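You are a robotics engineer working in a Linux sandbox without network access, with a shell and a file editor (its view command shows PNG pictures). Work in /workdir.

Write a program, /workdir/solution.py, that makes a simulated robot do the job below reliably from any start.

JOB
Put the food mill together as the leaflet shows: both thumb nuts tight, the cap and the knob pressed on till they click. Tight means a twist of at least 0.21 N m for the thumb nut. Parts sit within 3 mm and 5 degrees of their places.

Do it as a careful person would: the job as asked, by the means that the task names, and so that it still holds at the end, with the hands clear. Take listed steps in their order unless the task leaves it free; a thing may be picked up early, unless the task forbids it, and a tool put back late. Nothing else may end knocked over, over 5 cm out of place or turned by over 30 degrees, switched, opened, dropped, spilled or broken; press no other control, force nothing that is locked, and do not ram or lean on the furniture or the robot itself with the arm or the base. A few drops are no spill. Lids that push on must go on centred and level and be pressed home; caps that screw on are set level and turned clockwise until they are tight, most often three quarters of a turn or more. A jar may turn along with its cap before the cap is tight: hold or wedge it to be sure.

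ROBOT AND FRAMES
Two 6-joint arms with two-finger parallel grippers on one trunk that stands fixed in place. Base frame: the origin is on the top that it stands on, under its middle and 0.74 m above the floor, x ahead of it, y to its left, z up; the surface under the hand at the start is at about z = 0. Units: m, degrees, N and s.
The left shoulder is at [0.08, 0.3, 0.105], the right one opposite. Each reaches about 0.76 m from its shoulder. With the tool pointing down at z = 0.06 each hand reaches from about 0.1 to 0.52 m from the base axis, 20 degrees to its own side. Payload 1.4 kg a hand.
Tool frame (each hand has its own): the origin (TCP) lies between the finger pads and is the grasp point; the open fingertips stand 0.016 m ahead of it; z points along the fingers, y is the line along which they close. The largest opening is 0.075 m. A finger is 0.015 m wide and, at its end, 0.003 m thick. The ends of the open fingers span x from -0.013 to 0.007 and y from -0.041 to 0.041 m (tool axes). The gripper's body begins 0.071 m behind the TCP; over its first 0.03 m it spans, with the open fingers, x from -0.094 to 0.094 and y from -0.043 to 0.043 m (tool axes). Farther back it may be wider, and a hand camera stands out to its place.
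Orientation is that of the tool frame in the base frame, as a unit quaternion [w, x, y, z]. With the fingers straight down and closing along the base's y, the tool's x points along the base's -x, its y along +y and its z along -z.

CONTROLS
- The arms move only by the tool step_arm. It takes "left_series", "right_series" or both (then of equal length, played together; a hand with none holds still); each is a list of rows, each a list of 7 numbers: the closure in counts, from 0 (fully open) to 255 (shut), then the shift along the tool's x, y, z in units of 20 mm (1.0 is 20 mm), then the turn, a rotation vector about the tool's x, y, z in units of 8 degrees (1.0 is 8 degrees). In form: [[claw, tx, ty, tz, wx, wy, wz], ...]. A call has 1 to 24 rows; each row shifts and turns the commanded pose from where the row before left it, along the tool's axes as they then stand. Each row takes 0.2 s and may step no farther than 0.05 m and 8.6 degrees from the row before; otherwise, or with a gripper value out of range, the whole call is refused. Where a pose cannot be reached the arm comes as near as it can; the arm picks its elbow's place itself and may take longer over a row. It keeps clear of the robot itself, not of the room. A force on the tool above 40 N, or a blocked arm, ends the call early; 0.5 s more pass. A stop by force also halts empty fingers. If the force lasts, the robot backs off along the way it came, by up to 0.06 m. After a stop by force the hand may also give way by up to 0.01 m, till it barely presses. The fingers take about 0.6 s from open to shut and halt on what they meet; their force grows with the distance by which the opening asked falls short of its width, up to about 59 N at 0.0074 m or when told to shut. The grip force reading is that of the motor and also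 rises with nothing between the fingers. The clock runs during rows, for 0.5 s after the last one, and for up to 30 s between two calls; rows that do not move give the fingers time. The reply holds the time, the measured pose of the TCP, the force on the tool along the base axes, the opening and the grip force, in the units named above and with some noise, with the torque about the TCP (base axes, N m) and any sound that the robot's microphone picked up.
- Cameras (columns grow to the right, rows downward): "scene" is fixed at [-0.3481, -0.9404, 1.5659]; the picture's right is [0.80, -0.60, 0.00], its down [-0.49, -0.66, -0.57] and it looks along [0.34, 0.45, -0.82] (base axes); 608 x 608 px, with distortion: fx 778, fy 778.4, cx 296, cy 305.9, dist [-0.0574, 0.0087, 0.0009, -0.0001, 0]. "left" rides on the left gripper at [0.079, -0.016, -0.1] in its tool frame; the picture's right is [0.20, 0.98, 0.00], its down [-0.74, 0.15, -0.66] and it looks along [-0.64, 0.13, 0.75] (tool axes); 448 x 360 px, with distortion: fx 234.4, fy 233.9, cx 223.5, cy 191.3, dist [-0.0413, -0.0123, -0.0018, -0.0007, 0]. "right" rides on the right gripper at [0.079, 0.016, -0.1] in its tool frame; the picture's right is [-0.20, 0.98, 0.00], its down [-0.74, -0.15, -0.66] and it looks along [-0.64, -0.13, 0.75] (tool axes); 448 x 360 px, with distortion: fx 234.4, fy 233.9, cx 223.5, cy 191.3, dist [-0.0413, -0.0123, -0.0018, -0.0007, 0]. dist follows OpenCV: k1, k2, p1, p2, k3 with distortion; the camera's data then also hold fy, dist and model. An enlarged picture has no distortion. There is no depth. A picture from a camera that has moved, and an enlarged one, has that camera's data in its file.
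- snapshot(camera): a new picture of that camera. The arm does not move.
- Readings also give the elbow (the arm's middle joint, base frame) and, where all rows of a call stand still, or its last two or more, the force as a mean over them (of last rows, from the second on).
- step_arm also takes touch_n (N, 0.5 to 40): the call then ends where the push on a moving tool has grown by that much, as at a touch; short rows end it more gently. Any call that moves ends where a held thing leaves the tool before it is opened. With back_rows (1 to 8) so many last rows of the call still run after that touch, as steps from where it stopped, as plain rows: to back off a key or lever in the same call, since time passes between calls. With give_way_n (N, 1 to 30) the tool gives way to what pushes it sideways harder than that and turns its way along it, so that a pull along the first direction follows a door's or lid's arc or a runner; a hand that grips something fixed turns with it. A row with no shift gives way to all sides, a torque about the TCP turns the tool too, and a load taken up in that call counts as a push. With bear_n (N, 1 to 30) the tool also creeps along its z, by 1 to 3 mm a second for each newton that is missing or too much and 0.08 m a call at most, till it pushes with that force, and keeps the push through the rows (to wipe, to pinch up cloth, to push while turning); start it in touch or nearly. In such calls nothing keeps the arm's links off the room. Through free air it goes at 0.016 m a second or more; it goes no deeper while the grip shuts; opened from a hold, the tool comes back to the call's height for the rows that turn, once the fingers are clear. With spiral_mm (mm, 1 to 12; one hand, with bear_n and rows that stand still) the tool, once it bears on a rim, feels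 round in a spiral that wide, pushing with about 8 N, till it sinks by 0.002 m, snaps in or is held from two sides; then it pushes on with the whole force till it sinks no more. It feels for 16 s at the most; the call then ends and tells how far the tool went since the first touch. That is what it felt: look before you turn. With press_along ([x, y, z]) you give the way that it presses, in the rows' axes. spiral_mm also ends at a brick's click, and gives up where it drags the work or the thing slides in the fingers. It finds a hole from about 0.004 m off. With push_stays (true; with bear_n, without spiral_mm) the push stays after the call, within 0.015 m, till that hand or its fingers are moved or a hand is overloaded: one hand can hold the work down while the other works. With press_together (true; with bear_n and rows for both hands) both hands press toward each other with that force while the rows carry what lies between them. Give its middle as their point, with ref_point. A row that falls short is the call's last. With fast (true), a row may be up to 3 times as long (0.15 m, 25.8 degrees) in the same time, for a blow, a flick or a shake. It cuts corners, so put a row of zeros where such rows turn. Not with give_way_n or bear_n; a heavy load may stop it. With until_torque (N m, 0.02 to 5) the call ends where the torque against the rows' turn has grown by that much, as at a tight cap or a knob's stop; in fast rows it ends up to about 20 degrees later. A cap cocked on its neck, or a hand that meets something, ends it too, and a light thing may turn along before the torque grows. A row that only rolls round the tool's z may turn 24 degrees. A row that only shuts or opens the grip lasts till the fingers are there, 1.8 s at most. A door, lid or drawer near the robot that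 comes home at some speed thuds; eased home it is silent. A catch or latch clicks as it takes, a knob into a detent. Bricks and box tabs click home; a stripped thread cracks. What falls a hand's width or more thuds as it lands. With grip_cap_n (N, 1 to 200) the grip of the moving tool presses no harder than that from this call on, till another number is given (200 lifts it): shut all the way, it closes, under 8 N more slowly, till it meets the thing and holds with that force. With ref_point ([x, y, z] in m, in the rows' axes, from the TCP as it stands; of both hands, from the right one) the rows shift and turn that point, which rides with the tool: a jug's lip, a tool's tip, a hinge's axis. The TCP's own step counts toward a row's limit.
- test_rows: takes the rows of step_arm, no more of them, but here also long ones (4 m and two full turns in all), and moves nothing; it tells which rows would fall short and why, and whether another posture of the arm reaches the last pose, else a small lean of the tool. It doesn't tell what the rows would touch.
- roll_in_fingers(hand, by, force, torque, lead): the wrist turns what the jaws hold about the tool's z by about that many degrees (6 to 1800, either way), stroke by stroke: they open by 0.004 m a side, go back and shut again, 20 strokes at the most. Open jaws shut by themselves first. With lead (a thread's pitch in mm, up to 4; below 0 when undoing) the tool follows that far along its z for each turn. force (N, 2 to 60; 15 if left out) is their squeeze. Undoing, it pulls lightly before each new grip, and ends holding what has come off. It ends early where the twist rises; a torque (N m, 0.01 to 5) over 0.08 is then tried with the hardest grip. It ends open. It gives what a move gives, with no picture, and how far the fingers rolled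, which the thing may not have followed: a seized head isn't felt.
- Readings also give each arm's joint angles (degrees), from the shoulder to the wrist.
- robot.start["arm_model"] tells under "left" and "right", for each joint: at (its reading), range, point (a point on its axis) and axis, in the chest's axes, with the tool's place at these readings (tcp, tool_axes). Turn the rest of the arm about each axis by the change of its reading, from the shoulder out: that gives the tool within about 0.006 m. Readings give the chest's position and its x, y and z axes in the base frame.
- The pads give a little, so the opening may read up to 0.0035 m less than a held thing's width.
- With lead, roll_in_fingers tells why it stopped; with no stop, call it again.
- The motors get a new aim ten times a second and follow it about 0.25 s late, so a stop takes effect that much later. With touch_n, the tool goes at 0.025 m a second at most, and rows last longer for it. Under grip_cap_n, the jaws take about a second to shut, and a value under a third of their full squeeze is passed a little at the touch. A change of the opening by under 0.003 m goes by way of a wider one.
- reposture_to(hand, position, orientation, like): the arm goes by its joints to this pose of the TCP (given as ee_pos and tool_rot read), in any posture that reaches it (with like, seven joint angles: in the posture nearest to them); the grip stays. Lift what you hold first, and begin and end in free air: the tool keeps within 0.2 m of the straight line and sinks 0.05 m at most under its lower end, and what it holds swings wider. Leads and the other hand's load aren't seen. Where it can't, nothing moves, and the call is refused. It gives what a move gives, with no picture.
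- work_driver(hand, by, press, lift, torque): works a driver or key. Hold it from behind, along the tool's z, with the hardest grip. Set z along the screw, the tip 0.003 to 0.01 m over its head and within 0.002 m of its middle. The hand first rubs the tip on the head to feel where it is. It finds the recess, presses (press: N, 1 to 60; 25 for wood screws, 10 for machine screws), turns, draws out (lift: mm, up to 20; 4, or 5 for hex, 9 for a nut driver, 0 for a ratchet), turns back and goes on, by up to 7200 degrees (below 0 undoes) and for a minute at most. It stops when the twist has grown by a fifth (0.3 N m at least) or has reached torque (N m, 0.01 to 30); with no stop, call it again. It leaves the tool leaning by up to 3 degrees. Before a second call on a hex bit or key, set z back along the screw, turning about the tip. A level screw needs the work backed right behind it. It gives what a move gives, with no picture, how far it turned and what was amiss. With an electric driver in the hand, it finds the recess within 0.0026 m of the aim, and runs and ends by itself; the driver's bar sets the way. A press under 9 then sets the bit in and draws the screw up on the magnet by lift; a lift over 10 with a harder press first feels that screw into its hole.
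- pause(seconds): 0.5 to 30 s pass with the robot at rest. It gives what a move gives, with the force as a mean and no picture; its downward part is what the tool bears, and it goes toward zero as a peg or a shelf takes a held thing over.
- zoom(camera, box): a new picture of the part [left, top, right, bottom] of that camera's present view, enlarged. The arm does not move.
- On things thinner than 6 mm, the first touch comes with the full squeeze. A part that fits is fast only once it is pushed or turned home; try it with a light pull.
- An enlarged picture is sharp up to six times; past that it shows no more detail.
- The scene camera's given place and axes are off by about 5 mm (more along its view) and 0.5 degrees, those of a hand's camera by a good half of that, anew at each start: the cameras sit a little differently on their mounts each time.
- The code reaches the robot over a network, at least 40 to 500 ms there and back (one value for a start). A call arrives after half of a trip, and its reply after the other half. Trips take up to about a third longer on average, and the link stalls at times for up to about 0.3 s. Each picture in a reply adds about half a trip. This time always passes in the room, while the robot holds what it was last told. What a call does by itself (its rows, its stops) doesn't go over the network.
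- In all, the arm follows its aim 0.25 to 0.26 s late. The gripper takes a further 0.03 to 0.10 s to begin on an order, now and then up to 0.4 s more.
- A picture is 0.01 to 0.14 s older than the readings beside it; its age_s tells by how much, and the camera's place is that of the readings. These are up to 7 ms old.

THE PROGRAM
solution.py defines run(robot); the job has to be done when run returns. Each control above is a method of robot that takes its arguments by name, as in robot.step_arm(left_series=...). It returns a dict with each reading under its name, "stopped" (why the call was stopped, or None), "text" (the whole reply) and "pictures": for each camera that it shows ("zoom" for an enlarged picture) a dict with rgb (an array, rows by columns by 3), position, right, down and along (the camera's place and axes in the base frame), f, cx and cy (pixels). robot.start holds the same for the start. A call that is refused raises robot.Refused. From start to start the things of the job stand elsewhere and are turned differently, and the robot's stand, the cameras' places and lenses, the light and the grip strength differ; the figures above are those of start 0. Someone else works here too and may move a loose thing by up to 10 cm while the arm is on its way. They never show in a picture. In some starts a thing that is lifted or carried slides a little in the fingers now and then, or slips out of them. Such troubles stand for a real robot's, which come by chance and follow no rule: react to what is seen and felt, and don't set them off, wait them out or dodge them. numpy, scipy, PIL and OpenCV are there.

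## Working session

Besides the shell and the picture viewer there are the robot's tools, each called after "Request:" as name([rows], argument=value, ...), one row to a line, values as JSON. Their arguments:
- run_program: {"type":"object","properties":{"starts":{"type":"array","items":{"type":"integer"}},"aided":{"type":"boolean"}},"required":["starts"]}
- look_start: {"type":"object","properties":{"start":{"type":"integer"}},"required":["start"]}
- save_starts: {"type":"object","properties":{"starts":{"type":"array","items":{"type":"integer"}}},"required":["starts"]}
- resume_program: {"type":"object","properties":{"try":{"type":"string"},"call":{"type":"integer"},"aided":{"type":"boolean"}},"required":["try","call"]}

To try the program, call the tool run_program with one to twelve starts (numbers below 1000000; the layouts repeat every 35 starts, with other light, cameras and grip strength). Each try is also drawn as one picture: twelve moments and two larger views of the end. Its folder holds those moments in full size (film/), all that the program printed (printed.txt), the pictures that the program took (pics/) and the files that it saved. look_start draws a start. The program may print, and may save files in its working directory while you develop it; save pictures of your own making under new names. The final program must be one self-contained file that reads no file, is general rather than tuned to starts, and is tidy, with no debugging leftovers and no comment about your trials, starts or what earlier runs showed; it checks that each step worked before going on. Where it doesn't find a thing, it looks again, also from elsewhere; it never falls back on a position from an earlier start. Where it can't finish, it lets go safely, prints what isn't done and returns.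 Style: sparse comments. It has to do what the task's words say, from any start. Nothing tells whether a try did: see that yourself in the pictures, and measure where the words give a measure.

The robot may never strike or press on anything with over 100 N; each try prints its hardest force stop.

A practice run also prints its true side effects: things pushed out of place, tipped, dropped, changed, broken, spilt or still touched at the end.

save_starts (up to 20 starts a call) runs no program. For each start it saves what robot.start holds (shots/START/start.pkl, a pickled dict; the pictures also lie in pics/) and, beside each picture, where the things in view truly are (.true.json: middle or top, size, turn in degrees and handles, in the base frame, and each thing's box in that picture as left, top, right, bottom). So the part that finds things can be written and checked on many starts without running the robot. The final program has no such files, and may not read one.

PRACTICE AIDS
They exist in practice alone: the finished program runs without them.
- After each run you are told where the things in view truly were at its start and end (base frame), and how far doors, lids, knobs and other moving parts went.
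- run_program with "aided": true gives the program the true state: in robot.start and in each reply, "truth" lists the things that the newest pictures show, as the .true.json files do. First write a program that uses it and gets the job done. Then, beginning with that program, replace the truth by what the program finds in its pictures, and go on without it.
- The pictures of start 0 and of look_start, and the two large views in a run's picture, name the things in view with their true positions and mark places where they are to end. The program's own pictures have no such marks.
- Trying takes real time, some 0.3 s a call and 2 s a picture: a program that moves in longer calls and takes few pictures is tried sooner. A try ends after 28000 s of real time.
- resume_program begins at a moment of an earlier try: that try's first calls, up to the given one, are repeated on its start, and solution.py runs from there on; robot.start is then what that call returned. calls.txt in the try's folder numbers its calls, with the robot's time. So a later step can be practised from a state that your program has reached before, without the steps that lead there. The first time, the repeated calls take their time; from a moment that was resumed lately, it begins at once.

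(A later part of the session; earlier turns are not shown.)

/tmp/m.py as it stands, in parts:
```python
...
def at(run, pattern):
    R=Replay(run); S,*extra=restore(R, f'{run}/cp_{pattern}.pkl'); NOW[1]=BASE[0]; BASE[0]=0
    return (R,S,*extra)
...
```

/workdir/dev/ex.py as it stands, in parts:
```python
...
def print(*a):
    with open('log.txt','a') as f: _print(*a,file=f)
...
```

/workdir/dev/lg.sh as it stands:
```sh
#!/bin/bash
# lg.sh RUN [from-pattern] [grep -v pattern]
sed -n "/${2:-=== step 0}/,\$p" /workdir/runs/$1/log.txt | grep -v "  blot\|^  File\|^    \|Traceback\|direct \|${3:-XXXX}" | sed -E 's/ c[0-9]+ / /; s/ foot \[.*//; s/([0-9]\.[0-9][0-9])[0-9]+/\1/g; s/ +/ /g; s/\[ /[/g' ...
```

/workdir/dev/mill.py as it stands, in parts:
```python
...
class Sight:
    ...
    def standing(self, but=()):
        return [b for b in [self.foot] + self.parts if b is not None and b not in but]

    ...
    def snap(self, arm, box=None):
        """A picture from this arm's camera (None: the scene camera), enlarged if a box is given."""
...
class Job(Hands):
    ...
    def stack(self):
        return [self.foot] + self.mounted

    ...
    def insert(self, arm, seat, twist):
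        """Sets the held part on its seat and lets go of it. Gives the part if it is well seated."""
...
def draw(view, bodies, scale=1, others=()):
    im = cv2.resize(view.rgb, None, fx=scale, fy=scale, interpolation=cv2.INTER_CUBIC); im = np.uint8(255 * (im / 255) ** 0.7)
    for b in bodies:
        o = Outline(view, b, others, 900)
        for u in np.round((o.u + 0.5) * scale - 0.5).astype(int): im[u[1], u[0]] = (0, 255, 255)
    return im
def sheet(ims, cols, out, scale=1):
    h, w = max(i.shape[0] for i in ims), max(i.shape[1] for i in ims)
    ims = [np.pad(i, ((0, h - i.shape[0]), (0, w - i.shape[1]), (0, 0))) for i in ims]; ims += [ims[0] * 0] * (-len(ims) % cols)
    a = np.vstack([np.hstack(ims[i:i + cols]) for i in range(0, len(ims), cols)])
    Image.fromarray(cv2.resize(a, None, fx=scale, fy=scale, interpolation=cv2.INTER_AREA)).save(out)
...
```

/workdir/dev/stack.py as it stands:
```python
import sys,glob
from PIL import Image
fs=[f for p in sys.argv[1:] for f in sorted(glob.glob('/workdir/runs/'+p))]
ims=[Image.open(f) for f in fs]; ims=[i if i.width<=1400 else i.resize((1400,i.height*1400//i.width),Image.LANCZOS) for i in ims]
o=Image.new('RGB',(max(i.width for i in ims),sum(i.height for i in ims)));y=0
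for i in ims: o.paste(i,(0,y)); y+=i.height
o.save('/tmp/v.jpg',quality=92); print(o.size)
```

View /tmp/v.jpg

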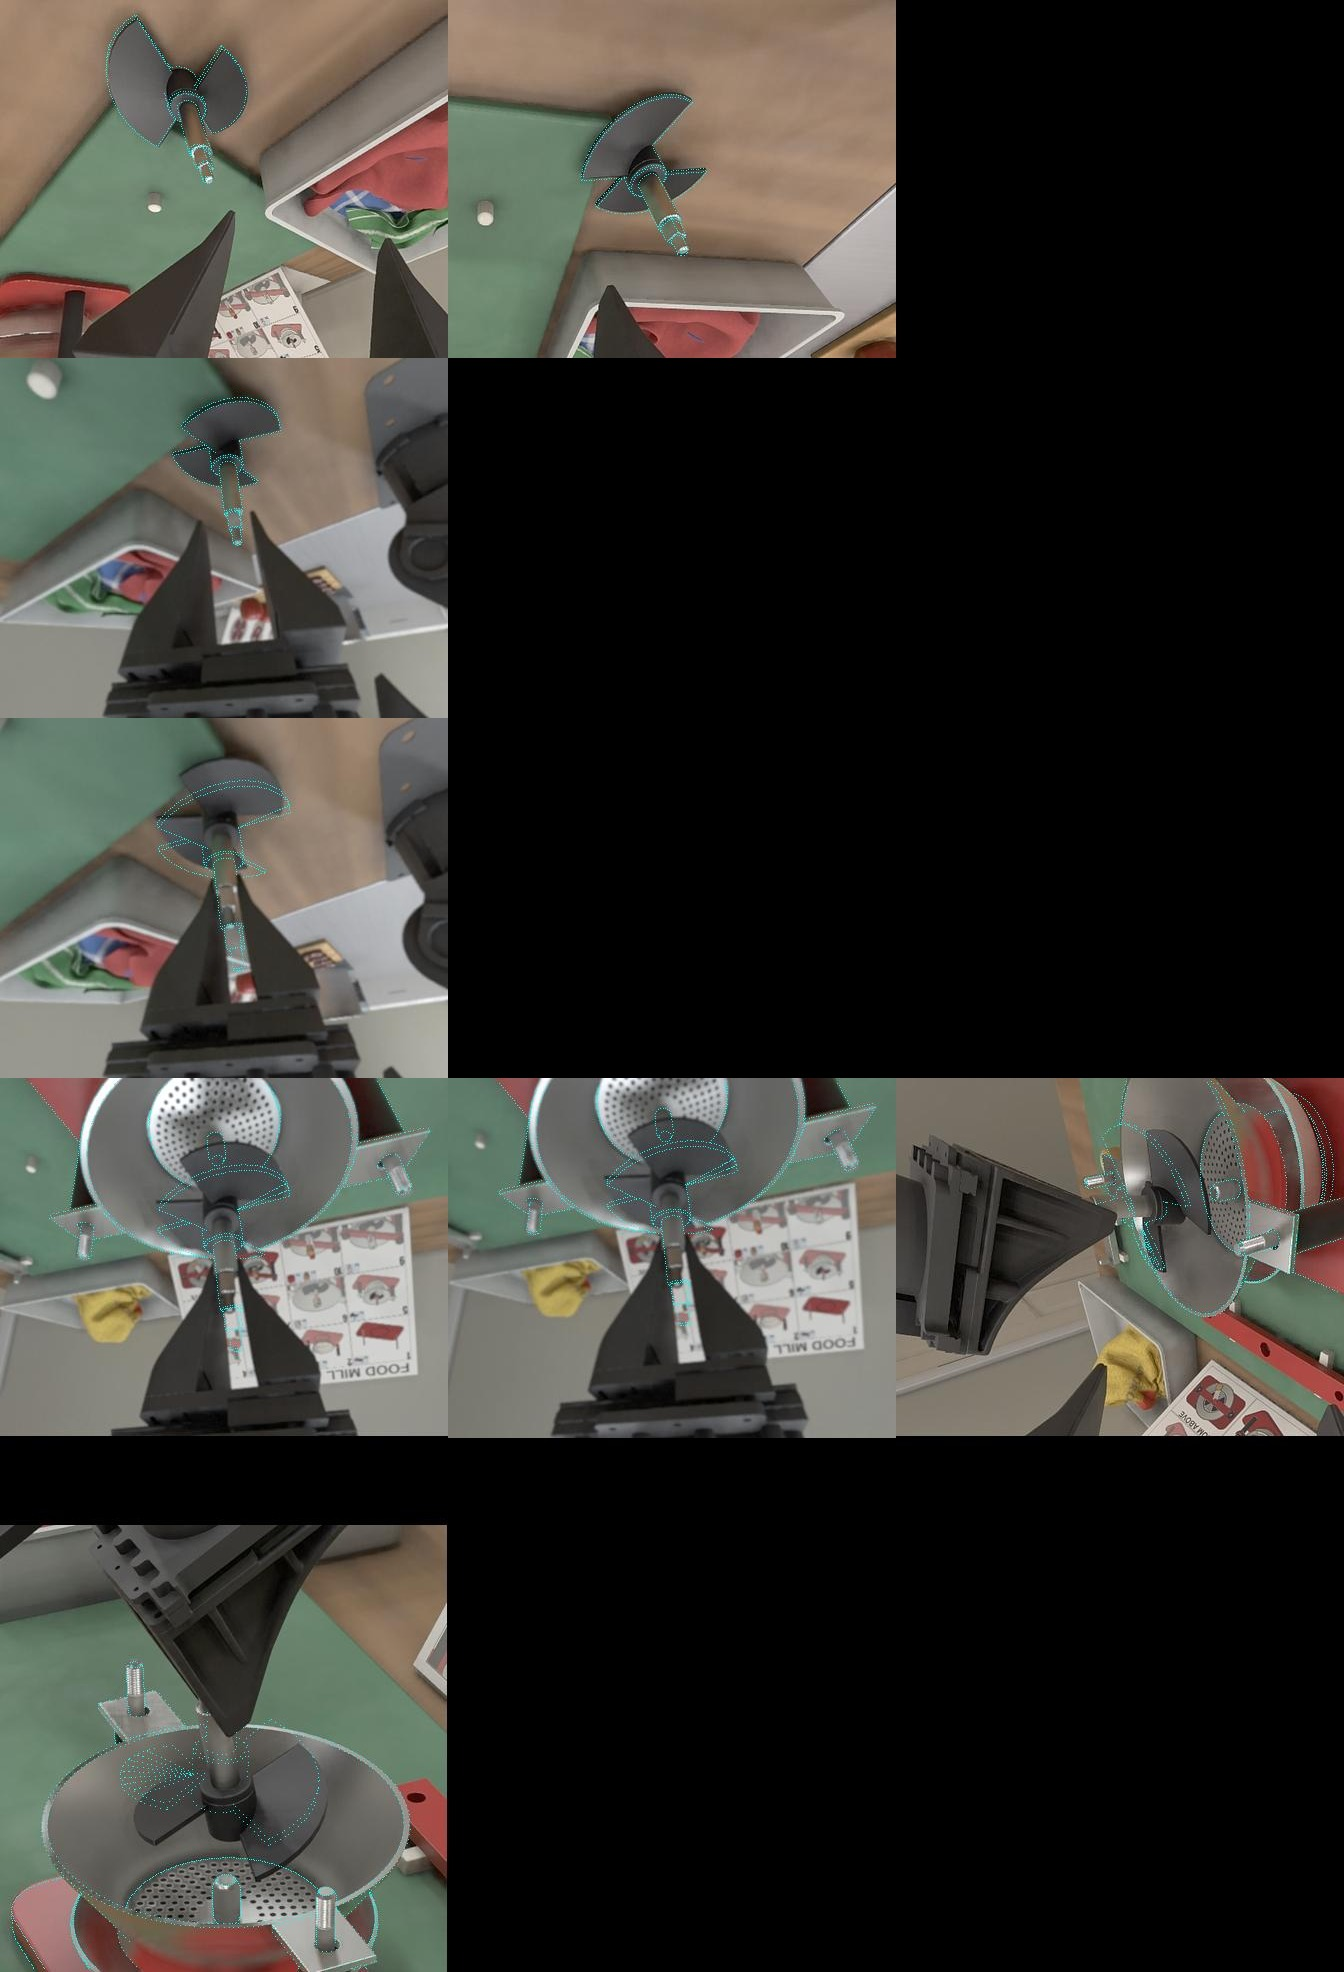

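```bash
cd /workdir && W=130 dev/lg.sh 018_start5 "=== step 6" "stack \|TRUE\|slid \|rubbed\|line up" | head -48 | cut -c1-135; echo; W=130 dev/lg.sh 018_start6 "=== step 3" "stack \|TRUE\|slid \|rubbed" | head -24
```

```text
1573.1 #854 === step 6 bush
1598.4 #865 inspect bush 0.79 [0.13 -0.53 0.01] [1.11 -0.00 1.36 ] 90.01
1598.4 #865 plan bush 12.02 right False pitch 45.00 [0.00 0. 0.02] None
1610.4 #870 pregrasp bush 0.50 [4.50 0.24 0.11] [4.79]
1617.0 #873 at grasp [0.05 1.03 0.75] [0.2 0.4 1.2]
1618.3 #874 gripped 22.70 [0.05 1.03 0.25]
1620.8 #876 in hand bush 0.88 moved [0.31 -0.26 0.41] [0.31 0.86 0.16] [3.68]
1632.1 #879 in hand bush 0.85 moved [-2.92 -0.39 -0.74] [1.03 5.60 0.72] [2.53]
1655.7 #895 inspect bush 0.83 [0.11 0.00 0.01] [10.91 3.15 -2.03 ] 0.97
1655.7 #895 plan bush 2.94 right True pitch 7.50 [-0.00 0. 0.01] None
1671.2 #902 pregrasp bush 0.00 [-2. -2. 0.] [0.]
1671.2 #902 TROUBLE the bush is no longer where it was
1691.2 #914 inspect bush 0.01 [0.11 -0.00 0.01] [-3.97 -7.92 4.23] 35.72
1722.8 #930 move stopped None [-39.56 9.13 -4.60 -5.00 -27.34 79.06]
1722.8 #930 TROUBLE the right arm was stopped on its way
1830.4 #987 searched bush 0 18 []
1858.3 #1000 inspect bush 0.53 [0.09 0.07 0.01] [-0.39 0.74 1.28] 1.23
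1858.3 #1000 plan bush 3.27 right True pitch 0.00 [-0. 0. 0.01] None
1870.2 #1006 pregrasp bush 0.79 [-0.11 4.93 0.00] [5.23]
1877.6 #1012 at grasp [-0.50 0.25 2.47] [0.3 1.9 5.1]
1879.0 #1013 gripped 22.00 [-1.39 0.06 2.18]
1881.1 #1015 in hand bush 0.83 moved [-0.48 1.08 0.14 ] [0.10 0.51 -0.32] [3.19]
1894.0 #1022 measure bush [1, 1, 1] 0.77 0.75 moved [-3.32 -0.58 3.30] [0.46 -1.03 -0.04] st [-1.5 2.5 -1.4]
1898.8 #1026 measure bush [1, 1, 1] 0.84 0.70 moved [0.53 -0.11 0.39] [0.09 -0.31 0.09] st [-2. 2.8 -1. ]
1919.8 #1038 measure bush [1, 1, 1] 0.96 0.63 moved [-1.56 -0.31 -0.55] [-0.35 -0.35 0.39] st [-2.2 2.9 -1.2]
1919.8 #1038 seated? bush 0.96 0.46 [-0.60] 0.55
1919.8 #1038 === step 7 bridge
1934.8 #1046 inspect bridge 0.75 [0.41 -0.26 0.03] [0.09 1.04 0.46] 1.47
1934.8 #1046 plan bridge 2.90 right True pitch 0.00 [-0.02 -0. 0.01 ] None
1944.7 #1050 pregrasp bridge 0.79 [-1.67 -1.48 -0.00] [0.14]
1948.7 #1052 at grasp [0.26 0.23 -0.20] [-0.3 -0.4 1.1]
1950.0 #1053 gripped 27.60 [0.36 0.32 -0.71]
1952.1 #1055 in hand bridge 0.93 moved [-0.97 0.03 -0.26] [0.20 -0.32 -0.42] [-0.36]
1955.8 #1057 stopped: stopped in row 10 (right hand): the held thing left the tool; the commanded pose is now the measured one
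1955.8 #1057 TROUBLE the right hand lost what it held
1968.2 #1066 inspect bridge 0.28 [0.33 -0.25 0.03] [2.26 -13.96 3.57 ] 7.68
1996.1 #1078 searched bridge 0 6 []
2008.0 #1084 inspect bridge 0.80 [0.36 -0.23 0.02] [-0.68 -0.12 1.20] 0.62
2008.0 #1084 plan bridge inf left True pitch 35.00 [-0.00 0. 0.00] [0.36 -0.23 0.02]
2008.0 #1084 TROUBLE there is no way to grasp the bridge
2014.1 #1089 inspect bridge 0.80 [0.36 -0.23 0.02] [-0.46 -0.54 0.97] 0.74
2014.1 #1089 plan bridge inf left True pitch 35.00 [-0.00 0. 0.00] [0.36 -0.23 0.02]
2014.1 #1089 TROUBLE there is no way to grasp the bridge
2020.4 #1094 inspect bridge 0.80 [0.36 -0.23 0.02] [-0.33 -0.61 1.16] 0.65
2020.4 #1094 plan bridge inf left True pitch 35.00 [-0.00 0. 0.00] [0.36 -0.23 0.02]
2020.4 #1094 TROUBLE there is no way to grasp the bridge
2027.0 #1099 inspect bridge 0.80 [0.36 -0.23 0.02] [-0.46 -0.65 1.11] 0.80
2027.0 #1099 plan bridge inf left True pitch 35.00 [-0.00 0. 0.00] [0.36 -0.23 0.02]

 445.9 #244 === step 3 hopper
 466.0 #254 inspect hopper 0.73 [0.38 0.02 0.04] [-0.67 -0.09 0.35] 0.57
 466.0 #254 plan hopper 5.21 right True pitch 35.83 [0.05 0.05 0.05] None
 479.1 #259 pregrasp hopper 0.59 [-2.62 -0.51 0.01] [-0.56]
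 486.7 #264 at grasp [0.47 0.72 -0.32] [-1. -3.3 -0.3]
 488.1 #265 gripped 2.00 [1.86 -0.20 2.62]
 490.2 #267 in hand hopper 0.48 moved [-0.52 0.81 -1.07] [1.69 1.69 3.91] [-2.73]
 505.3 #278 measure hopper [1, 2, 2] 0.41 0.81 moved [-1.57 -0.62 -1.47] [2.37 6.15 8.74] st [-2.2 1.6 -0.5]
 511.7 #284 measure hopper [1, 2, 2] 0.81 0.81 moved [-2.75 -3.23 2.17] [-0.05 -0.58 2.58] st [-1.4 2.6 -0.7]
 523.8 #288 line up 22.49 [-7.53 2.29] settled 20.24
 523.8 #293 measure hopper [1, 2, 2] 0.80 0.80 moved [-0.61 0.47 -0.12] [-0.16 -0.50 1.01] st [-1.5 3.2 -0.9]
 536.5 #297 line up 22.18 [-8.20 1.48] settled 20.53
 536.5 #302 measure hopper [1, 2, 2] 0.82 0.81 moved [-0.08 0.02 -0.79 ] [-0.11 0.22 0.57] st [-1. 3.3 -1.2]
 549.1 #306 line up 21.92 [-7.87 1.66] settled 20.26
 578.1 #317 measure hopper [1, 2, 2] 0.83 0.81 moved [1.08 -1.05 0.81] [1.54 -0.01 1.13] st [-0.3 2.3 -1.9]
 578.1 #317 reached 32.00
 590.5 #324 measure hopper [1, 2, 2] 0.79 0.79 moved [-1.01 0.12 -0.91] [-0.66 0.07 0.23] st [-0.6 2.9 -1.3]
 603.7 #328 line up 19.86 [-12.62 1.67] settled 20.15
 603.7 #333 measure hopper [1, 2, 2] 0.78 0.77 moved [-0.30 0.27 -0.26] [-0.42 -0.06 -0.16] st [-0.6 3.1 -1.1]
 616.9 #337 line up 19.73 [-12.02 1.71] settled 20.26
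 616.9 #342 measure hopper [1, 2, 2] 0.79 0.79 moved [0.24 0.01 0.26] [-0.02 -0.04 -0.26] st [-0.5 3.3 -1. ]
 630.0 #346 line up 19.68 [-11.47 1.67] settled 19.39
 677.2 #362 measure hopper [1, 2, 2] 0.82 0.75 moved [-3.28 -4.72 0.96] [0.04 4.85 -1.69 ] st [0.2 2.3 -0.6]
 677.2 #362 reached 5.70
```

```bash
cd /workdir && W=140 dev/lg.sh 018_start6 "=== step 12" "TRUE" | head -16; echo;  W=140 dev/lg.sh 018_start9 "=== step 10" "stack \|TRUE" | head -62
```

```text
2120.2 #1129 === step 12 cap
2142.2 #1140 inspect cap 0.64 [0.35 -0.69 0.01] [-3.01 2.91 3.83] 1.08
2142.2 #1140 plan cap 4.38 right True pitch 22.50 [-0.00 0. 0.02 ] None
2149.2 #1143 pregrasp cap 0.78 [1.05 0.91 0.00] [3.17]
2156.7 #1148 at grasp [0.09 -0.49 0.03 ] [-1.9 1.5 -0.2]
2158.0 #1149 gripped 20.50 [0.39 -0.7 0.21]
2160.2 #1151 in hand cap 0.98 moved [0.67 -0.33 0.74] [-0.12 0.57 0.11] [3.25]
2160.2 #1152 stack [np.float64(0.7)] [-0.00 -0.69] 0.28
2171.6 #1157 measure cap [1, 1, 1] 0.51 0.23 moved [-1.36 -0.50 -0.17] [0.68 -3.74 -0.24] st [-1.9 4.5 2.5]
2171.6 #1157 TROUBLE the cap or the mill is not where it should be
2185.8 #1163 stack [np.float64(0.25), np.float64(-0.03)] [0. 0.] 0.00
2185.8 #1163 TROUBLE there is no free way to the seat of the cap
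2196.4 #1165 in hand cap 0.95 moved [-0.12 0.24 0.01] [-0.22 -0.15 0.00] [3.29]
2211.5 #1176 inspect cap 0.83 [0.35 -0.69 0.01] [-0.01 1.46 2.28] 0.71
2211.5 #1176 plan cap inf left True pitch 180.00 [0. 0. 0.] None
2211.5 #1176 TROUBLE there is no way to grasp the cap

1311.8 #733 === step 10 crank
1321.4 #739 inspect crank 0.82 [0.39 -0.64 0.04 ] [0.29 -3.42 -0.88] 0.94
1321.4 #739 plan crank 6.42 right True pitch 30.00 [0.02 0. 0.01] None
1328.0 #742 pregrasp crank 0.71 [1.10 0.68 0.01] [0.47]
1333.8 #746 at grasp [0.56 -0.46 -0.70] [0.8 0.3 -0.6]
1335.1 #747 gripped 23.30 [0.66 -0.26 -0.70]
1337.2 #749 in hand crank 0.93 moved [1.08 0.40 0.94] [0.03 0.67 0.32] [0.82]
1346.6 #755 measure crank [1, 1, 1] 0.88 0.89 moved [-0.97 0.01 0.12] [-0.66 -0.15 0.38] st [2.3 -0.6 -0.4]
1350.8 #759 measure crank [1, 1, 1] 0.89 0.90 moved [-0.00 -0.09 0.02] [-0.02 -0.06 0.11] st [2.9 -0.9 -0.3]
1355.8 #761 line up 2.44 [1.89] settled 0.15
1358.5 #762 slid 14.40 11.96 1.89 [0.4 1.3 -0.1]
1360.5 #763 slid 3.61 2.77 0.86 [1.5 0.9 0.5]
1362.4 #764 slid -4.00 0.20 0.79 [0.3 0.6 5.4]
1367.3 #770 measure crank [1, 1, 1] 0.37 0.87 moved [0.35 1.84 -0.33] [-6.60 0.69 -12.05] st [3. -0.9 -0.1]
1367.3 #770 seated? crank 0.37 2.27 [-0.44] 0.63
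1367.3 #770 === step 11 knob
1388.1 #779 inspect knob 0.84 [0.32 -0.79 0.01] [-3.86 -2.08 2.63] 79.73
1388.1 #779 plan knob 7.59 right True pitch 37.50 [0.00 0. 0.03 ] None
1394.4 #782 pregrasp knob 0.75 [1.57 -1.80 0.02] [6.11]
1398.1 #784 at grasp [0.74 -0.64 -0.09] [-2. 4. -0.5]
1399.4 #785 gripped 28.80 [1.23 -3.56 1.39]
1401.5 #787 in hand knob 0.99 moved [0.99 1.05 1.73] [-0.07 2.04 0.04] [2.09]
1416.5 #796 measure knob [1, 1, 1] 0.98 0.74 moved [-1.04 -1.44 2.11] [0.08 -2.83 -0.10] st [2.1 -0.4 0.7]
1421.4 #800 measure knob [1, 1, 1] 0.96 0.81 moved [-0.00 -0.28 0.22] [0. -0.22 0.00] st [2.7 -1.7 0.7]
1427.8 #802 line up 1.73 [2.54] settled 0.68
1430.4 #803 slid 12.00 11.21 0.58 [1.7 0.1 1.3]
1432.9 #804 pressed 5.00 -3.81 [2.1 -1.2 0.9]
1435.0 #805 pressed 11.00 -8.58 [0.9 -0.3 0.8]
1437.2 #806 pressed 17.00 -11.44 [1.7 -1.7 3.6]
1439.7 #807 pressed 23.00 -13.03 [0.3 -1.6 3.9]
1442.6 #808 pressed 29.00 -14.26 [1.8 -0.6 9.8]
1445.8 #809 pressed 35.00 -18.05 [1.3 -5.1 16.2]
1447.1 #810 TROUBLE the knob does not click home
1483.6 #829 measure knob [1, 1, 1] 0.97 0.76 moved [-0.10 -0.62 0.00] [0.05 -0.18 0.20] st [2.5 -0.7 0.6]
1489.5 #833 measure knob [1, 1, 1] 0.96 0.73 moved [0.14 0.30 -0.15] [-0.31 -0.42 -0.07] st [3. -1.9 0.4]
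1495.0 #835 line up 5.96 [6.44] settled 0.50
1495.0 #838 measure knob [1, 1, 1] 0.96 0.68 moved [0.27 -0.42 0.26] [0.02 0.09 -0.14] st [3.1 -2.2 1. ]
1501.3 #840 line up 4.54 [11.49] settled 0.68
1501.3 #843 measure knob [1, 1, 1] 0.97 0.64 moved [-0.1 -0.05 -0.32 ] [0.09 0.13 -0.28] st [2.6 -2.2 0.6]
1506.3 #844 line up 6.05 [29.77] settled 0.12
1506.3 #844 TROUBLE the seat of the knob is out of reach
1520.4 #850 in hand knob 0.98 moved [-0.21 0.07 0.14] [-0.02 -1.20 0.12 ] [-0.06]
1538.8 #863 inspect knob 0.53 [0.32 -0.79 0.01] [1.09 0.74 0.77] 90.42
1538.8 #863 plan knob 12.34 right True pitch 45.00 [0.00 0. 0.03] None
1546.9 #866 pregrasp knob 0.55 [0.81 -4.76 -0.02] [14.07]
1551.7 #869 at grasp [-0.07 0.23 -0.08] [-1.7 2.8 -0.5]
1553.0 #870 gripped 28.40 [0.81 -0.97 0.70]
1555.1 #872 in hand knob 0.83 moved [-0.43 -0.09 -3.06] [0.14 4.97 0.08] [10.36]
1569.7 #880 measure knob [1, 1, 1] 0.34 0.37 moved [1.15 -0.11 3.64] [0.08 -0.65 0.03 ] st [2.6 -2.1 0.3]
1569.7 #880 TROUBLE the seat of the knob is out of reach
1588.3 #888 TROUBLE the seat of the knob is out of reach
1607.2 #892 in hand knob 0.77 moved [1.64 -0.83 -0.04 ] [0.43 2.39 0.28] [3.65]
1626.4 #906 inspect knob 0.87 [0.21 -0.03 0.04 ] [-7.20 6.29 3.35] 0.27
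1626.4 #906 plan knob inf left True pitch 180.00 [0. 0. 0.02] [0.21 -0.03 0.03]
1626.4 #906 TROUBLE there is no way to grasp the knob
1637.1 #912 inspect knob 0.88 [0.21 -0.03 0.04 ] [0.28 -1.41 2.60] 0.04
1637.1 #912 plan knob inf left True pitch 180.00 [0. 0. 0.02] [0.21 -0.03 0.03]
1637.1 #912 TROUBLE there is no way to grasp the knob
1648.4 #918 inspect knob 0.87 [0.21 -0.03 0.04 ] [0.71 -1.99 2.63] 0.06
1648.4 #918 plan knob inf left True pitch 180.00 [0. 0. 0.02] [0.21 -0.03 0.03]
1648.4 #918 TROUBLE there is no way to grasp the knob
1658.5 #924 inspect knob 0.87 [0.21 -0.03 0.04 ] [0.78 -2.01 2.57] 0.13
```

```bash
cd /workdir && python dev/stack.py '018_start9/fits/0759*' '018_start9/fits/0770*' '018_start9/fits/0800*' '018_start6/fits/1157*'
```

```text
(1344, 1788)
```

View /tmp/v.jpg

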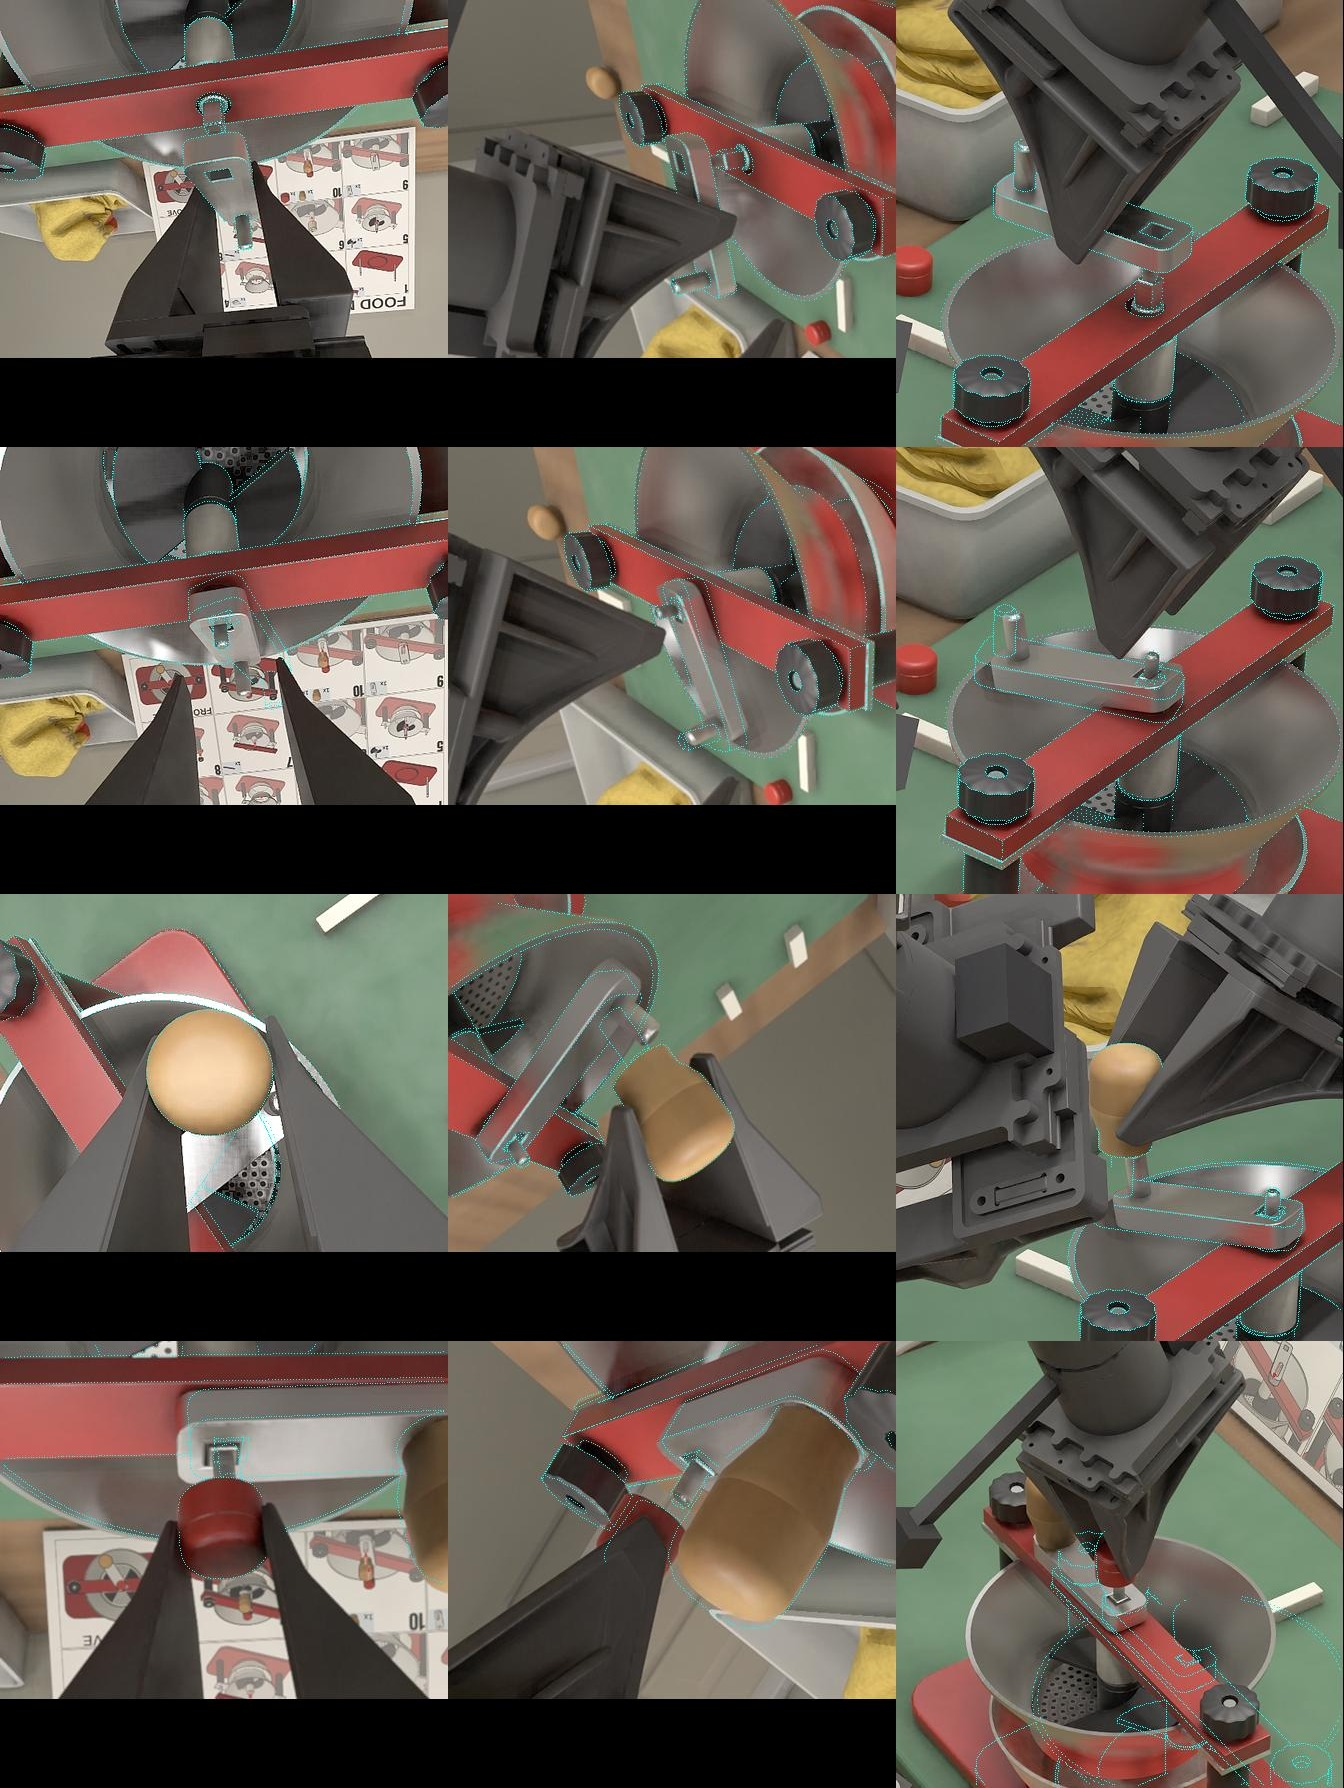

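```bash
cd /workdir && cat /tmp/m.py; sed -n 1,279p src/30_vision.py
```

```text
import sys; sys.path.insert(0,'/workdir/dev')
import mill
from mill import *
def at(run, pattern):
    R=Replay(run); S,*extra=restore(R, f'{run}/cp_{pattern}.pkl'); NOW[1]=BASE[0]; BASE[0]=0
    return (R,S,*extra)
if __name__=='__main__':
    R,S,arm,seat,twist=at('013_start3','*hover_nut')
    part=S.held(arm); marks=seat.marks(part.T)
    V=[S.zoom(e,marks[0],seat.sight) for e in (arm,S.other(arm),None)]
    others=S.standing()+[part]
    ray=unit(part.middle-V[0].T[:3,3])
    shifts=np.outer(np.arange(-2,10)*MM,ray)
    for v in V:
        sh=lattice(6*MM,0.75*MM)@v.T[:3,:3].T
        sc=support([Outline(v,S.foot,others,90)],np.eye(4)[None],sh,MM)[0]; step=sh[(sc*(1-25*norm(sh,axis=1))).argmax()]
        if v is not V[0]: v.T=shift(-step)@v.T
        o=Outline(v,part,others,90)
        print(step/MM,len(o),support([o],np.eye(4)[None],shifts,1.3*MM)[0])
    E=edge_maps(V[2],3).max(0)
    sheet([draw(v,[part,S.foot],1 if v.arm else .735,others) for v in V],3,'/tmp/v.jpg')


# ---------------------------------------------------------------- fitting shapes to pictures

class Body:
    def __init__(self, mesh, T, kind=None):
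        self.mesh, self.T, self.kind = mesh, T, kind

    @property
    def middle(self):
        return move(self.T, self.mesh.middle)


def camera_pose(picture):
    u, _, v = np.linalg.svd(np.c_[picture['right'], picture['down'], picture['along']])
    return pose(u @ v, picture['position'])


class View:
    """An undistorted picture, its camera's pose T, and the robot's own parts that may stand in the way."""

    def __init__(self, picture):
        self.rgb, self.f = np.asarray(picture['rgb']), picture['f']
        self.centre = np.array([picture['cx'], picture['cy']])
        self.K = np.array([[self.f, 0, self.centre[0]], [0, self.f, self.centre[1]], [0, 0, 1]])
        if picture.get('dist') is not None:
            lens = self.K.copy()
            lens[1, 1] = picture['fy']
            self.rgb = cv2.undistort(self.rgb, lens, np.asarray(picture['dist']), None, self.K)
        self.size = np.array(self.rgb.shape[1::-1])
        self.T = camera_pose(picture)
        self.riders, self.screens, self.arm, self.q, self.maps = [], [], None, None, {}

    def pixel(self, P):
        return self.centre + self.f * P[..., :2] / np.maximum(P[..., 2:], MM)

    def project(self, P):
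        return self.pixel(move(inv(self.T), P))

    def shows(self, u, rim=3):
        return ((u > rim) & (u < self.size - 1 - rim)).all(-1)

    def obstacles(self, bodies):
        """Meshes with their poses in the camera's frame."""
        back = inv(self.T)
        return self.riders + [(b.mesh, back @ b.T) for b in self.screens + list(bodies)]

    def mask(self, obstacles):
        out = np.zeros(self.rgb.shape[:2], np.uint8)
        for mesh, M in obstacles:
            P = move(M, mesh.points)[mesh.faces[mesh.normals @ inv(M)[:3, 3] > mesh.levels]]
            for corners in np.round(self.pixel(P[P[..., 2].min(1) > 0.01]) * 8).astype(np.int32):
                cv2.fillConvexPoly(out, corners, 1, shift=3)
        return out

    def on_level(self, z):
        """The homography from (x, y) at this height to pixels."""
        M = inv(self.T)[:3]
        return self.K @ np.c_[M[:, :2], M[:, 2] * z + M[:, 3]]


def hidden(P, mesh, M, slack):
    """Which of these points, in the camera's frame, lie behind the mesh."""
    out, rays = np.zeros(len(P), bool), unit(P)
    middle = move(M, mesh.middle)
    near = np.flatnonzero(middle @ middle - (rays @ middle) ** 2 < mesh.radius ** 2)
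    front = mesh.faces[mesh.normals @ inv(M)[:3, 3] - mesh.levels > 1e-6] if len(near) else []
    if len(front):
        a, b, c = move(M, mesh.points)[front.T]
        sides = np.cross([b, c, a], [c, a, b])
        sides = (sides / (sides[0] * a).sum(1)[:, None]).astype(np.float32)
        a, b, c = sides @ (P[near] - slack * rays[near]).T.astype(np.float32)
        out[near] = ((np.minimum(np.minimum(a, b), c) >= -1e-6) & (a + b + c > 1)).any(0)
    return out


class Outline:
    """Samples along the edges that a body should show in a view."""

    def __init__(self, view, body, others=(), count=240):
        self.view, self.body = view, body
        mesh, M = body.mesh, inv(view.T) @ body.T
        front = (mesh.normals @ inv(M)[:3, 3] > mesh.levels)[mesh.flanks]
        rim = front[:, 0] != front[:, 1]
        shown = np.flatnonzero(rim | (mesh.sharp & front[:, 0]))
        a, b = move(M, mesh.points)[mesh.edges[shown].T]
        length = np.minimum(norm(view.pixel(a) - view.pixel(b), axis=1), 700) * (np.maximum(a, b)[:, 2] > 0.03)
        ends = np.cumsum(length)
        at = np.arange(1, ends[-1], max(2.5, ends[-1] / (8 * count)))
        k = np.searchsorted(ends, at)
        P = b[k] + ((ends[k] - at) / length[k])[:, None] * (a - b)[k]
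        keep = np.flatnonzero((P[:, 2] > 0.03) & view.shows(view.pixel(P)))
        if len(keep) > count:
            keep = keep[np.linspace(0, len(keep) - 1, count).astype(int)]
        keep = keep[~hidden(P[keep], mesh, M, 0.4 * MM)]
        whole = len(keep)
        for other, N in view.obstacles(o for o in others if o is not body):
            if len(keep):
                keep = keep[~hidden(P[keep], other, N, 1.5 * MM)]
        self.share = len(keep) / max(whole, 1)
        P, k = P[keep], k[keep]
        self.points, self.u, self.rim = move(inv(M), P), view.pixel(P), rim[shown][k]
        self.ways, self.along = unit(b - a)[k] @ M[:3, :3], unit(view.pixel(P + 1e-3 * (b - a)[k]) - self.u)
        self.across = self.along[:, ::-1] * [1, -1]
        self.fine = view.f * MM / np.median(P[:, 2]) if len(P) else 1.0      # pixels per mm

    def __len__(self):
        return len(self.u)

    def seek(self, reach, image):
        """Notes the strongest colour steps across each sample."""
        offsets = np.arange(-int(reach) - 3, int(reach) + 4)
        line = self.u[:, None] + offsets[:, None] * self.across[:, None]
        profile = sum(cv2.remap(image, (line + side * self.along[:, None]).astype(np.float32), None, cv2.INTER_LINEAR,
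                                borderMode=cv2.BORDER_REPLICATE).astype(np.float32) for side in (-1.3, 0, 1.3))
        profile = profile.reshape(len(self), len(offsets), -1)
        step = norm(2 * (profile[:, 3:-1] - profile[:, 1:-3]) + (profile[:, 4:] - profile[:, :-4]) / 2, axis=2) / 18
        left, mid, right = step[:, :-2], step[:, 1:-1], step[:, 2:]
        peaks = np.where((mid >= left) & (mid > right) & (mid > 2.2), mid, 0)
        best = np.arange(len(self))[:, None], np.argsort(-peaks, axis=1)[:, :4]
        exact = offsets[3:-3] + (left - right) / 2 / np.minimum(left - 2 * mid + right, -1e-6)
        strength = peaks[best]
        self.found = np.where(strength > 0, exact[best], 1e3)
        self.trust = np.minimum(strength / 10, 1) * np.sqrt(strength / (strength[:, :1] + 1e-9))

    def misfit(self, scale):
        """Each sample's distance to its likeliest edge, its weight, and its slope over a twist of the body."""
        view, W = self.view, move(self.body.T, self.points)
        P = move(inv(view.T), W)
        gaps = self.found - ((view.pixel(P) - self.u) * self.across).sum(1)[:, None]
        weights = self.trust / (1 + (gaps / scale) ** 2) ** 2
        best = np.arange(len(P)), weights.argmax(1)
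        slope = view.f / P[:, 2:] * np.c_[self.across, -(self.across * P[:, :2]).sum(1) / P[:, 2]] @ view.T[:3, :3].T
        return gaps[best], weights[best], np.c_[slope, np.cross(W, slope)]

    def agreement(self):
        slack = max(1.5, 0.45 * self.fine)
        gaps, weights, _ = self.misfit(slack)
        return np.minimum(3 * weights, 1) * (abs(gaps) < slack)


class Freedom:
    """Unknowns that move views or bodies. Each member has a basis from the unknowns to its twist in the base frame."""

    def __init__(self, bases, spread, x=None):
        self.bases, self.spread = bases, np.asarray(spread, float)
        self.x = np.zeros(len(self.spread)) if x is None else x.copy()


def loose(members, pivot, slide, tilt, axes=np.eye(3)):
    """Lets the members move as one, by about so many mm along and degrees about the axes."""
    basis = np.block([[axes, np.cross(pivot, axes.T).T], [np.zeros((3, 3)), axes]])
    spread = np.r_[np.broadcast_to(slide, 3) * MM, np.broadcast_to(tilt, 3) * DEG]
    return Freedom({member: basis for member in members}, spread)


def depth_free(view, point):
    """Lets the camera slide toward the point, so that a slight error in a shape's size is not taken for depth."""
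    return Freedom({view: np.r_[unit(point - view.T[:3, 3]), 0, 0, 0][:, None]}, [8 * MM])


def align(pairs, freedoms, reaches, others=(), paint=None, count=240, pixels=False):
    """Moves what is free till the bodies' outlines lie on the views' edges. reaches: in mm, or in pixels."""
    ends = np.cumsum([0] + [len(f.x) for f in freedoms])
    bases = {}
    for f, a, b in zip(freedoms, ends, ends[1:]):
        for member, basis in f.bases.items():
            bases.setdefault(member, np.zeros((6, ends[-1])))[:, a:b] = basis
    x, prior = np.concatenate([f.x for f in freedoms]), np.concatenate([f.spread for f in freedoms]) ** -2
    for reach in reaches:
        outlines = [o for o in (Outline(view, body, others, count) for view, body in pairs) if len(o) > 3]
        for o in outlines:
            o.reach = reach if pixels else max(reach * o.fine, 3)
            o.seek(o.reach, paint(o.view, o.body) if paint else o.view.rgb)
        for share in (0.7, 0.5, 0.35, 0.25):
            H, g = np.diag(prior), -prior * x
            for o in outlines:
                scale = max(share * o.reach, 0.9)
                gaps, weights, J = o.misfit(scale)
                B = np.zeros((6, len(x))) + bases.get(o.body, 0) - bases.get(o.view, 0)
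                Jw = J.T * weights / scale ** 2
                H, g = H + B.T @ (Jw @ J) @ B, g + B.T @ (Jw @ gaps)
            step = np.linalg.solve(H, g)
            x += step
            for member, basis in bases.items():
                twist, at = basis @ step, member.T[:3, 3]
                member.T = shift(twist[:3] + np.cross(twist[3:], at)) @ spin(twist[3:], at) @ member.T
    for f, a, b in zip(freedoms, ends, ends[1:]):
        f.x = x[a:b]
    return outlines


def agreement(outlines):
    return np.concatenate([o.agreement() for o in outlines]).mean() if outlines else 0.0


def edge_maps(view, coarse):
    """Edge strength in eight directions, in the picture shrunk by this factor."""
    if coarse not in view.maps:
        image = cv2.GaussianBlur(view.rgb.astype(np.float32), (0, 0), 0.5 * coarse + 0.3)
        image = cv2.resize(image, None, fx=1 / coarse, fy=1 / coarse)
        gx, gy = cv2.Sobel(image, -1, 1, 0, scale=1 / 8), cv2.Sobel(image, -1, 0, 1, scale=1 / 8)
        xx, xy, yy = (gx * gx).sum(2), (gx * gy).sum(2), (gy * gy).sum(2)
        steep, way = np.sqrt(xx + yy), np.arctan2(2 * xy, xx - yy) / 2
        strength = 255 * steep / (steep + 3) * steep / (cv2.dilate(steep, np.ones((3, 3))) + 1e-3)
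        maps = [np.uint8(strength * np.cos(way - k * np.pi / 8) ** 6) for k in range(8)]
        view.maps[coarse] = np.array([np.maximum(m, cv2.dilate(m, np.ones((3, 3))) // 4 * 3) for m in maps])
    return view.maps[coarse]


SIDES = unit(np.c_[turn(2, np.arange(240) * 2.39996)[:, :2, 0], np.tan(np.arcsin(np.linspace(-0.995, 0.995, 240)))])


def contour(mesh, side):
    """Points on the edges that the mesh shows to this side, and the edges' directions."""
    if side not in mesh.contours:
        eye = mesh.middle + 0.25 * SIDES[side]
        front = (mesh.normals @ eye > mesh.levels)[mesh.flanks]
        a, b = mesh.points[mesh.edges[(front[:, 0] != front[:, 1]) | (mesh.sharp & front[:, 0])].T]
        length = norm(np.cross(b - a, SIDES[side]), axis=1)
        at = np.linspace(0.003, 0.997, 160) * length.sum()
        k = np.searchsorted(np.cumsum(length), at)
        P = b[k] + ((np.cumsum(length)[k] - at) / length[k])[:, None] * (a - b)[k]
        keep = np.flatnonzero(~hidden(P - eye, mesh, shift(-eye), 0.4 * MM))
        keep = keep[np.linspace(0, len(keep) - 1, 48).astype(int)]
        mesh.contours[side] = P[keep], unit(b - a)[k[keep]]
    return mesh.contours[side]


def tally(view, P, ways, shifts, grain, covered=None):
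    """For each set of edge points (base frame) and each shift: how much of it lies on edges, to about this grain."""
    middle = P[0].mean(0)
    coarse = int(np.clip(np.round(grain * view.f / norm(view.T[:3, 3] - middle) / 1.3), 1, 8))
    maps = edge_maps(view, coarse)
    if covered is not None:
        maps = np.where(cv2.resize(np.uint8(covered), maps.shape[:0:-1], interpolation=cv2.INTER_NEAREST), np.uint8(50), maps)
    u = view.project(P)
    along = view.project(P + MM * ways) - u
    ways = np.round(np.arctan2(along[..., 0], -along[..., 1]) * 8 / np.pi).astype(np.int32) % 8
    steps = np.round((view.project(middle + shifts) - view.project(middle)) / coarse).astype(np.int32).clip(-99, 99)
    rim = 2 * abs(steps).max() + 2
    maps = np.pad(maps, ((0, 0), (rim, rim), (rim, rim)), constant_values=50)
    _, rows, columns = maps.shape
    u = np.clip(np.round((u + 0.5) / coarse - 0.5) + rim, rim // 2, [columns - rim // 2 - 1, rows - rim // 2 - 1]).astype(np.int32)
    at, steps = (ways * rows + u[..., 1]) * columns + u[..., 0], steps[:, 1] * columns + steps[:, 0]
    total = np.zeros((len(P), len(steps)), np.uint16)
    for point in at.T:
        total += maps.take(point[:, None] + steps)
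    return total / np.float32(255 * at.shape[1])


def votes(view, mesh, poses, shifts, grain, covered=None):
    """The tally for a mesh in each of these poses."""
    sides, which = np.unique(((move(inv(poses), view.T[:3, 3]) - mesh.middle) @ SIDES.T).argmax(1), return_inverse=True)
    P, ways = np.swapaxes([contour(mesh, side) for side in sides], 0, 1)[:, which]
    return tally(view, move(poses, P), move(poses, P + ways) - move(poses, P), shifts, grain, covered)


def best_step(bodies, views, others, shifts, grain, motions=np.eye(4)[None]):
    """The motion and shift after which the bodies' outlines lie best on the views' edges; small ones are preferred."""
    outlines = [o for o in (Outline(view, body, others, 90) for view in views for body in bodies) if len(o) > 5]
    total = np.ones((len(motions), len(shifts)))
    for o in outlines:
        poses = motions @ o.body.T
        total += len(o) * tally(o.view, move(poses, o.points), o.ways @ np.swapaxes(poses[:, :3, :3], 1, 2), shifts, grain)
    total *= 1 - 22 * norm(shifts, axis=1) - 0.25 * norm(rotvec(motions), axis=1)[:, None]
    m, k = np.unravel_index(total.argmax(), total.shape)
    return shift(shifts[k]) @ motions[m]


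def carry(members, motion):
    for member in members:
        member.T = motion @ member.T


def lattice(reach, step, heights=(0,)):
    """Shifts within a disc, at each of these heights."""
    line = np.arange(-round(reach / step), round(reach / step) + 1) * step
    return np.array([[x, y, z] for x in line for y in line for z in heights if np.hypot(x, y) < reach + step / 2])
```

```bash
cd /workdir && ls -la runs/018_start6/cp_* | awk '{print $5,$9}' | tail -4; du -sh runs; df -h /workdir | tail -1; cat > /tmp/a.py <<'EOF'
import sys; sys.path.insert(0,'/tmp')
from m import *
R,S=at('018_start6','*step12')
for k in range(1150,1158):
    n,a,d=R.calls[k-1]; print(k,n,{x:y for x,y in a.items() if 'series' not in x},d['time_s'],{c:(p['f'],p['cx'],p['cy'],np.round(p['position'],3)) for c,p in d['pictures'].items()})
NOW[1]=1151; v0=S.snap(None,[0]*4)
NOW[1]=1154; V=[S.snap(e,[0]*4) for e in (S.arms[1],S.arms[0],None)]
sheet([draw(v,S.stack(),1 if v.arm else .735,S.standing()) for v in V+[v0]],4,'/tmp/v.jpg',.78)
EOF
python /tmp/a.py
```

```text
19843464 runs/018_start6/cp_1079_hover_crank.pkl
19842362 runs/018_start6/cp_1095_step11.pkl
19891812 runs/018_start6/cp_1120_hover_knob.pkl
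19888158 runs/018_start6/cp_1129_step12.pkl
5.3G	runs
/dev/vda        252G  8.3G   73G  11% /
1150 step_arm {} 2160.2 {}Traceback (most recent call last):
  File "/tmp/a.py", line 5, in <module>
    n,a,d=R.calls[k-1]; print(k,n,{x:y for x,y in a.items() if 'series' not in x},d['time_s'],{c:(p['f'],p['cx'],p['cy'],np.round(p['position'],3)) for c,p in d['pictures'].items()})
                                                                                  ~^^^^^^^^^^
KeyError: 'time_s'
```

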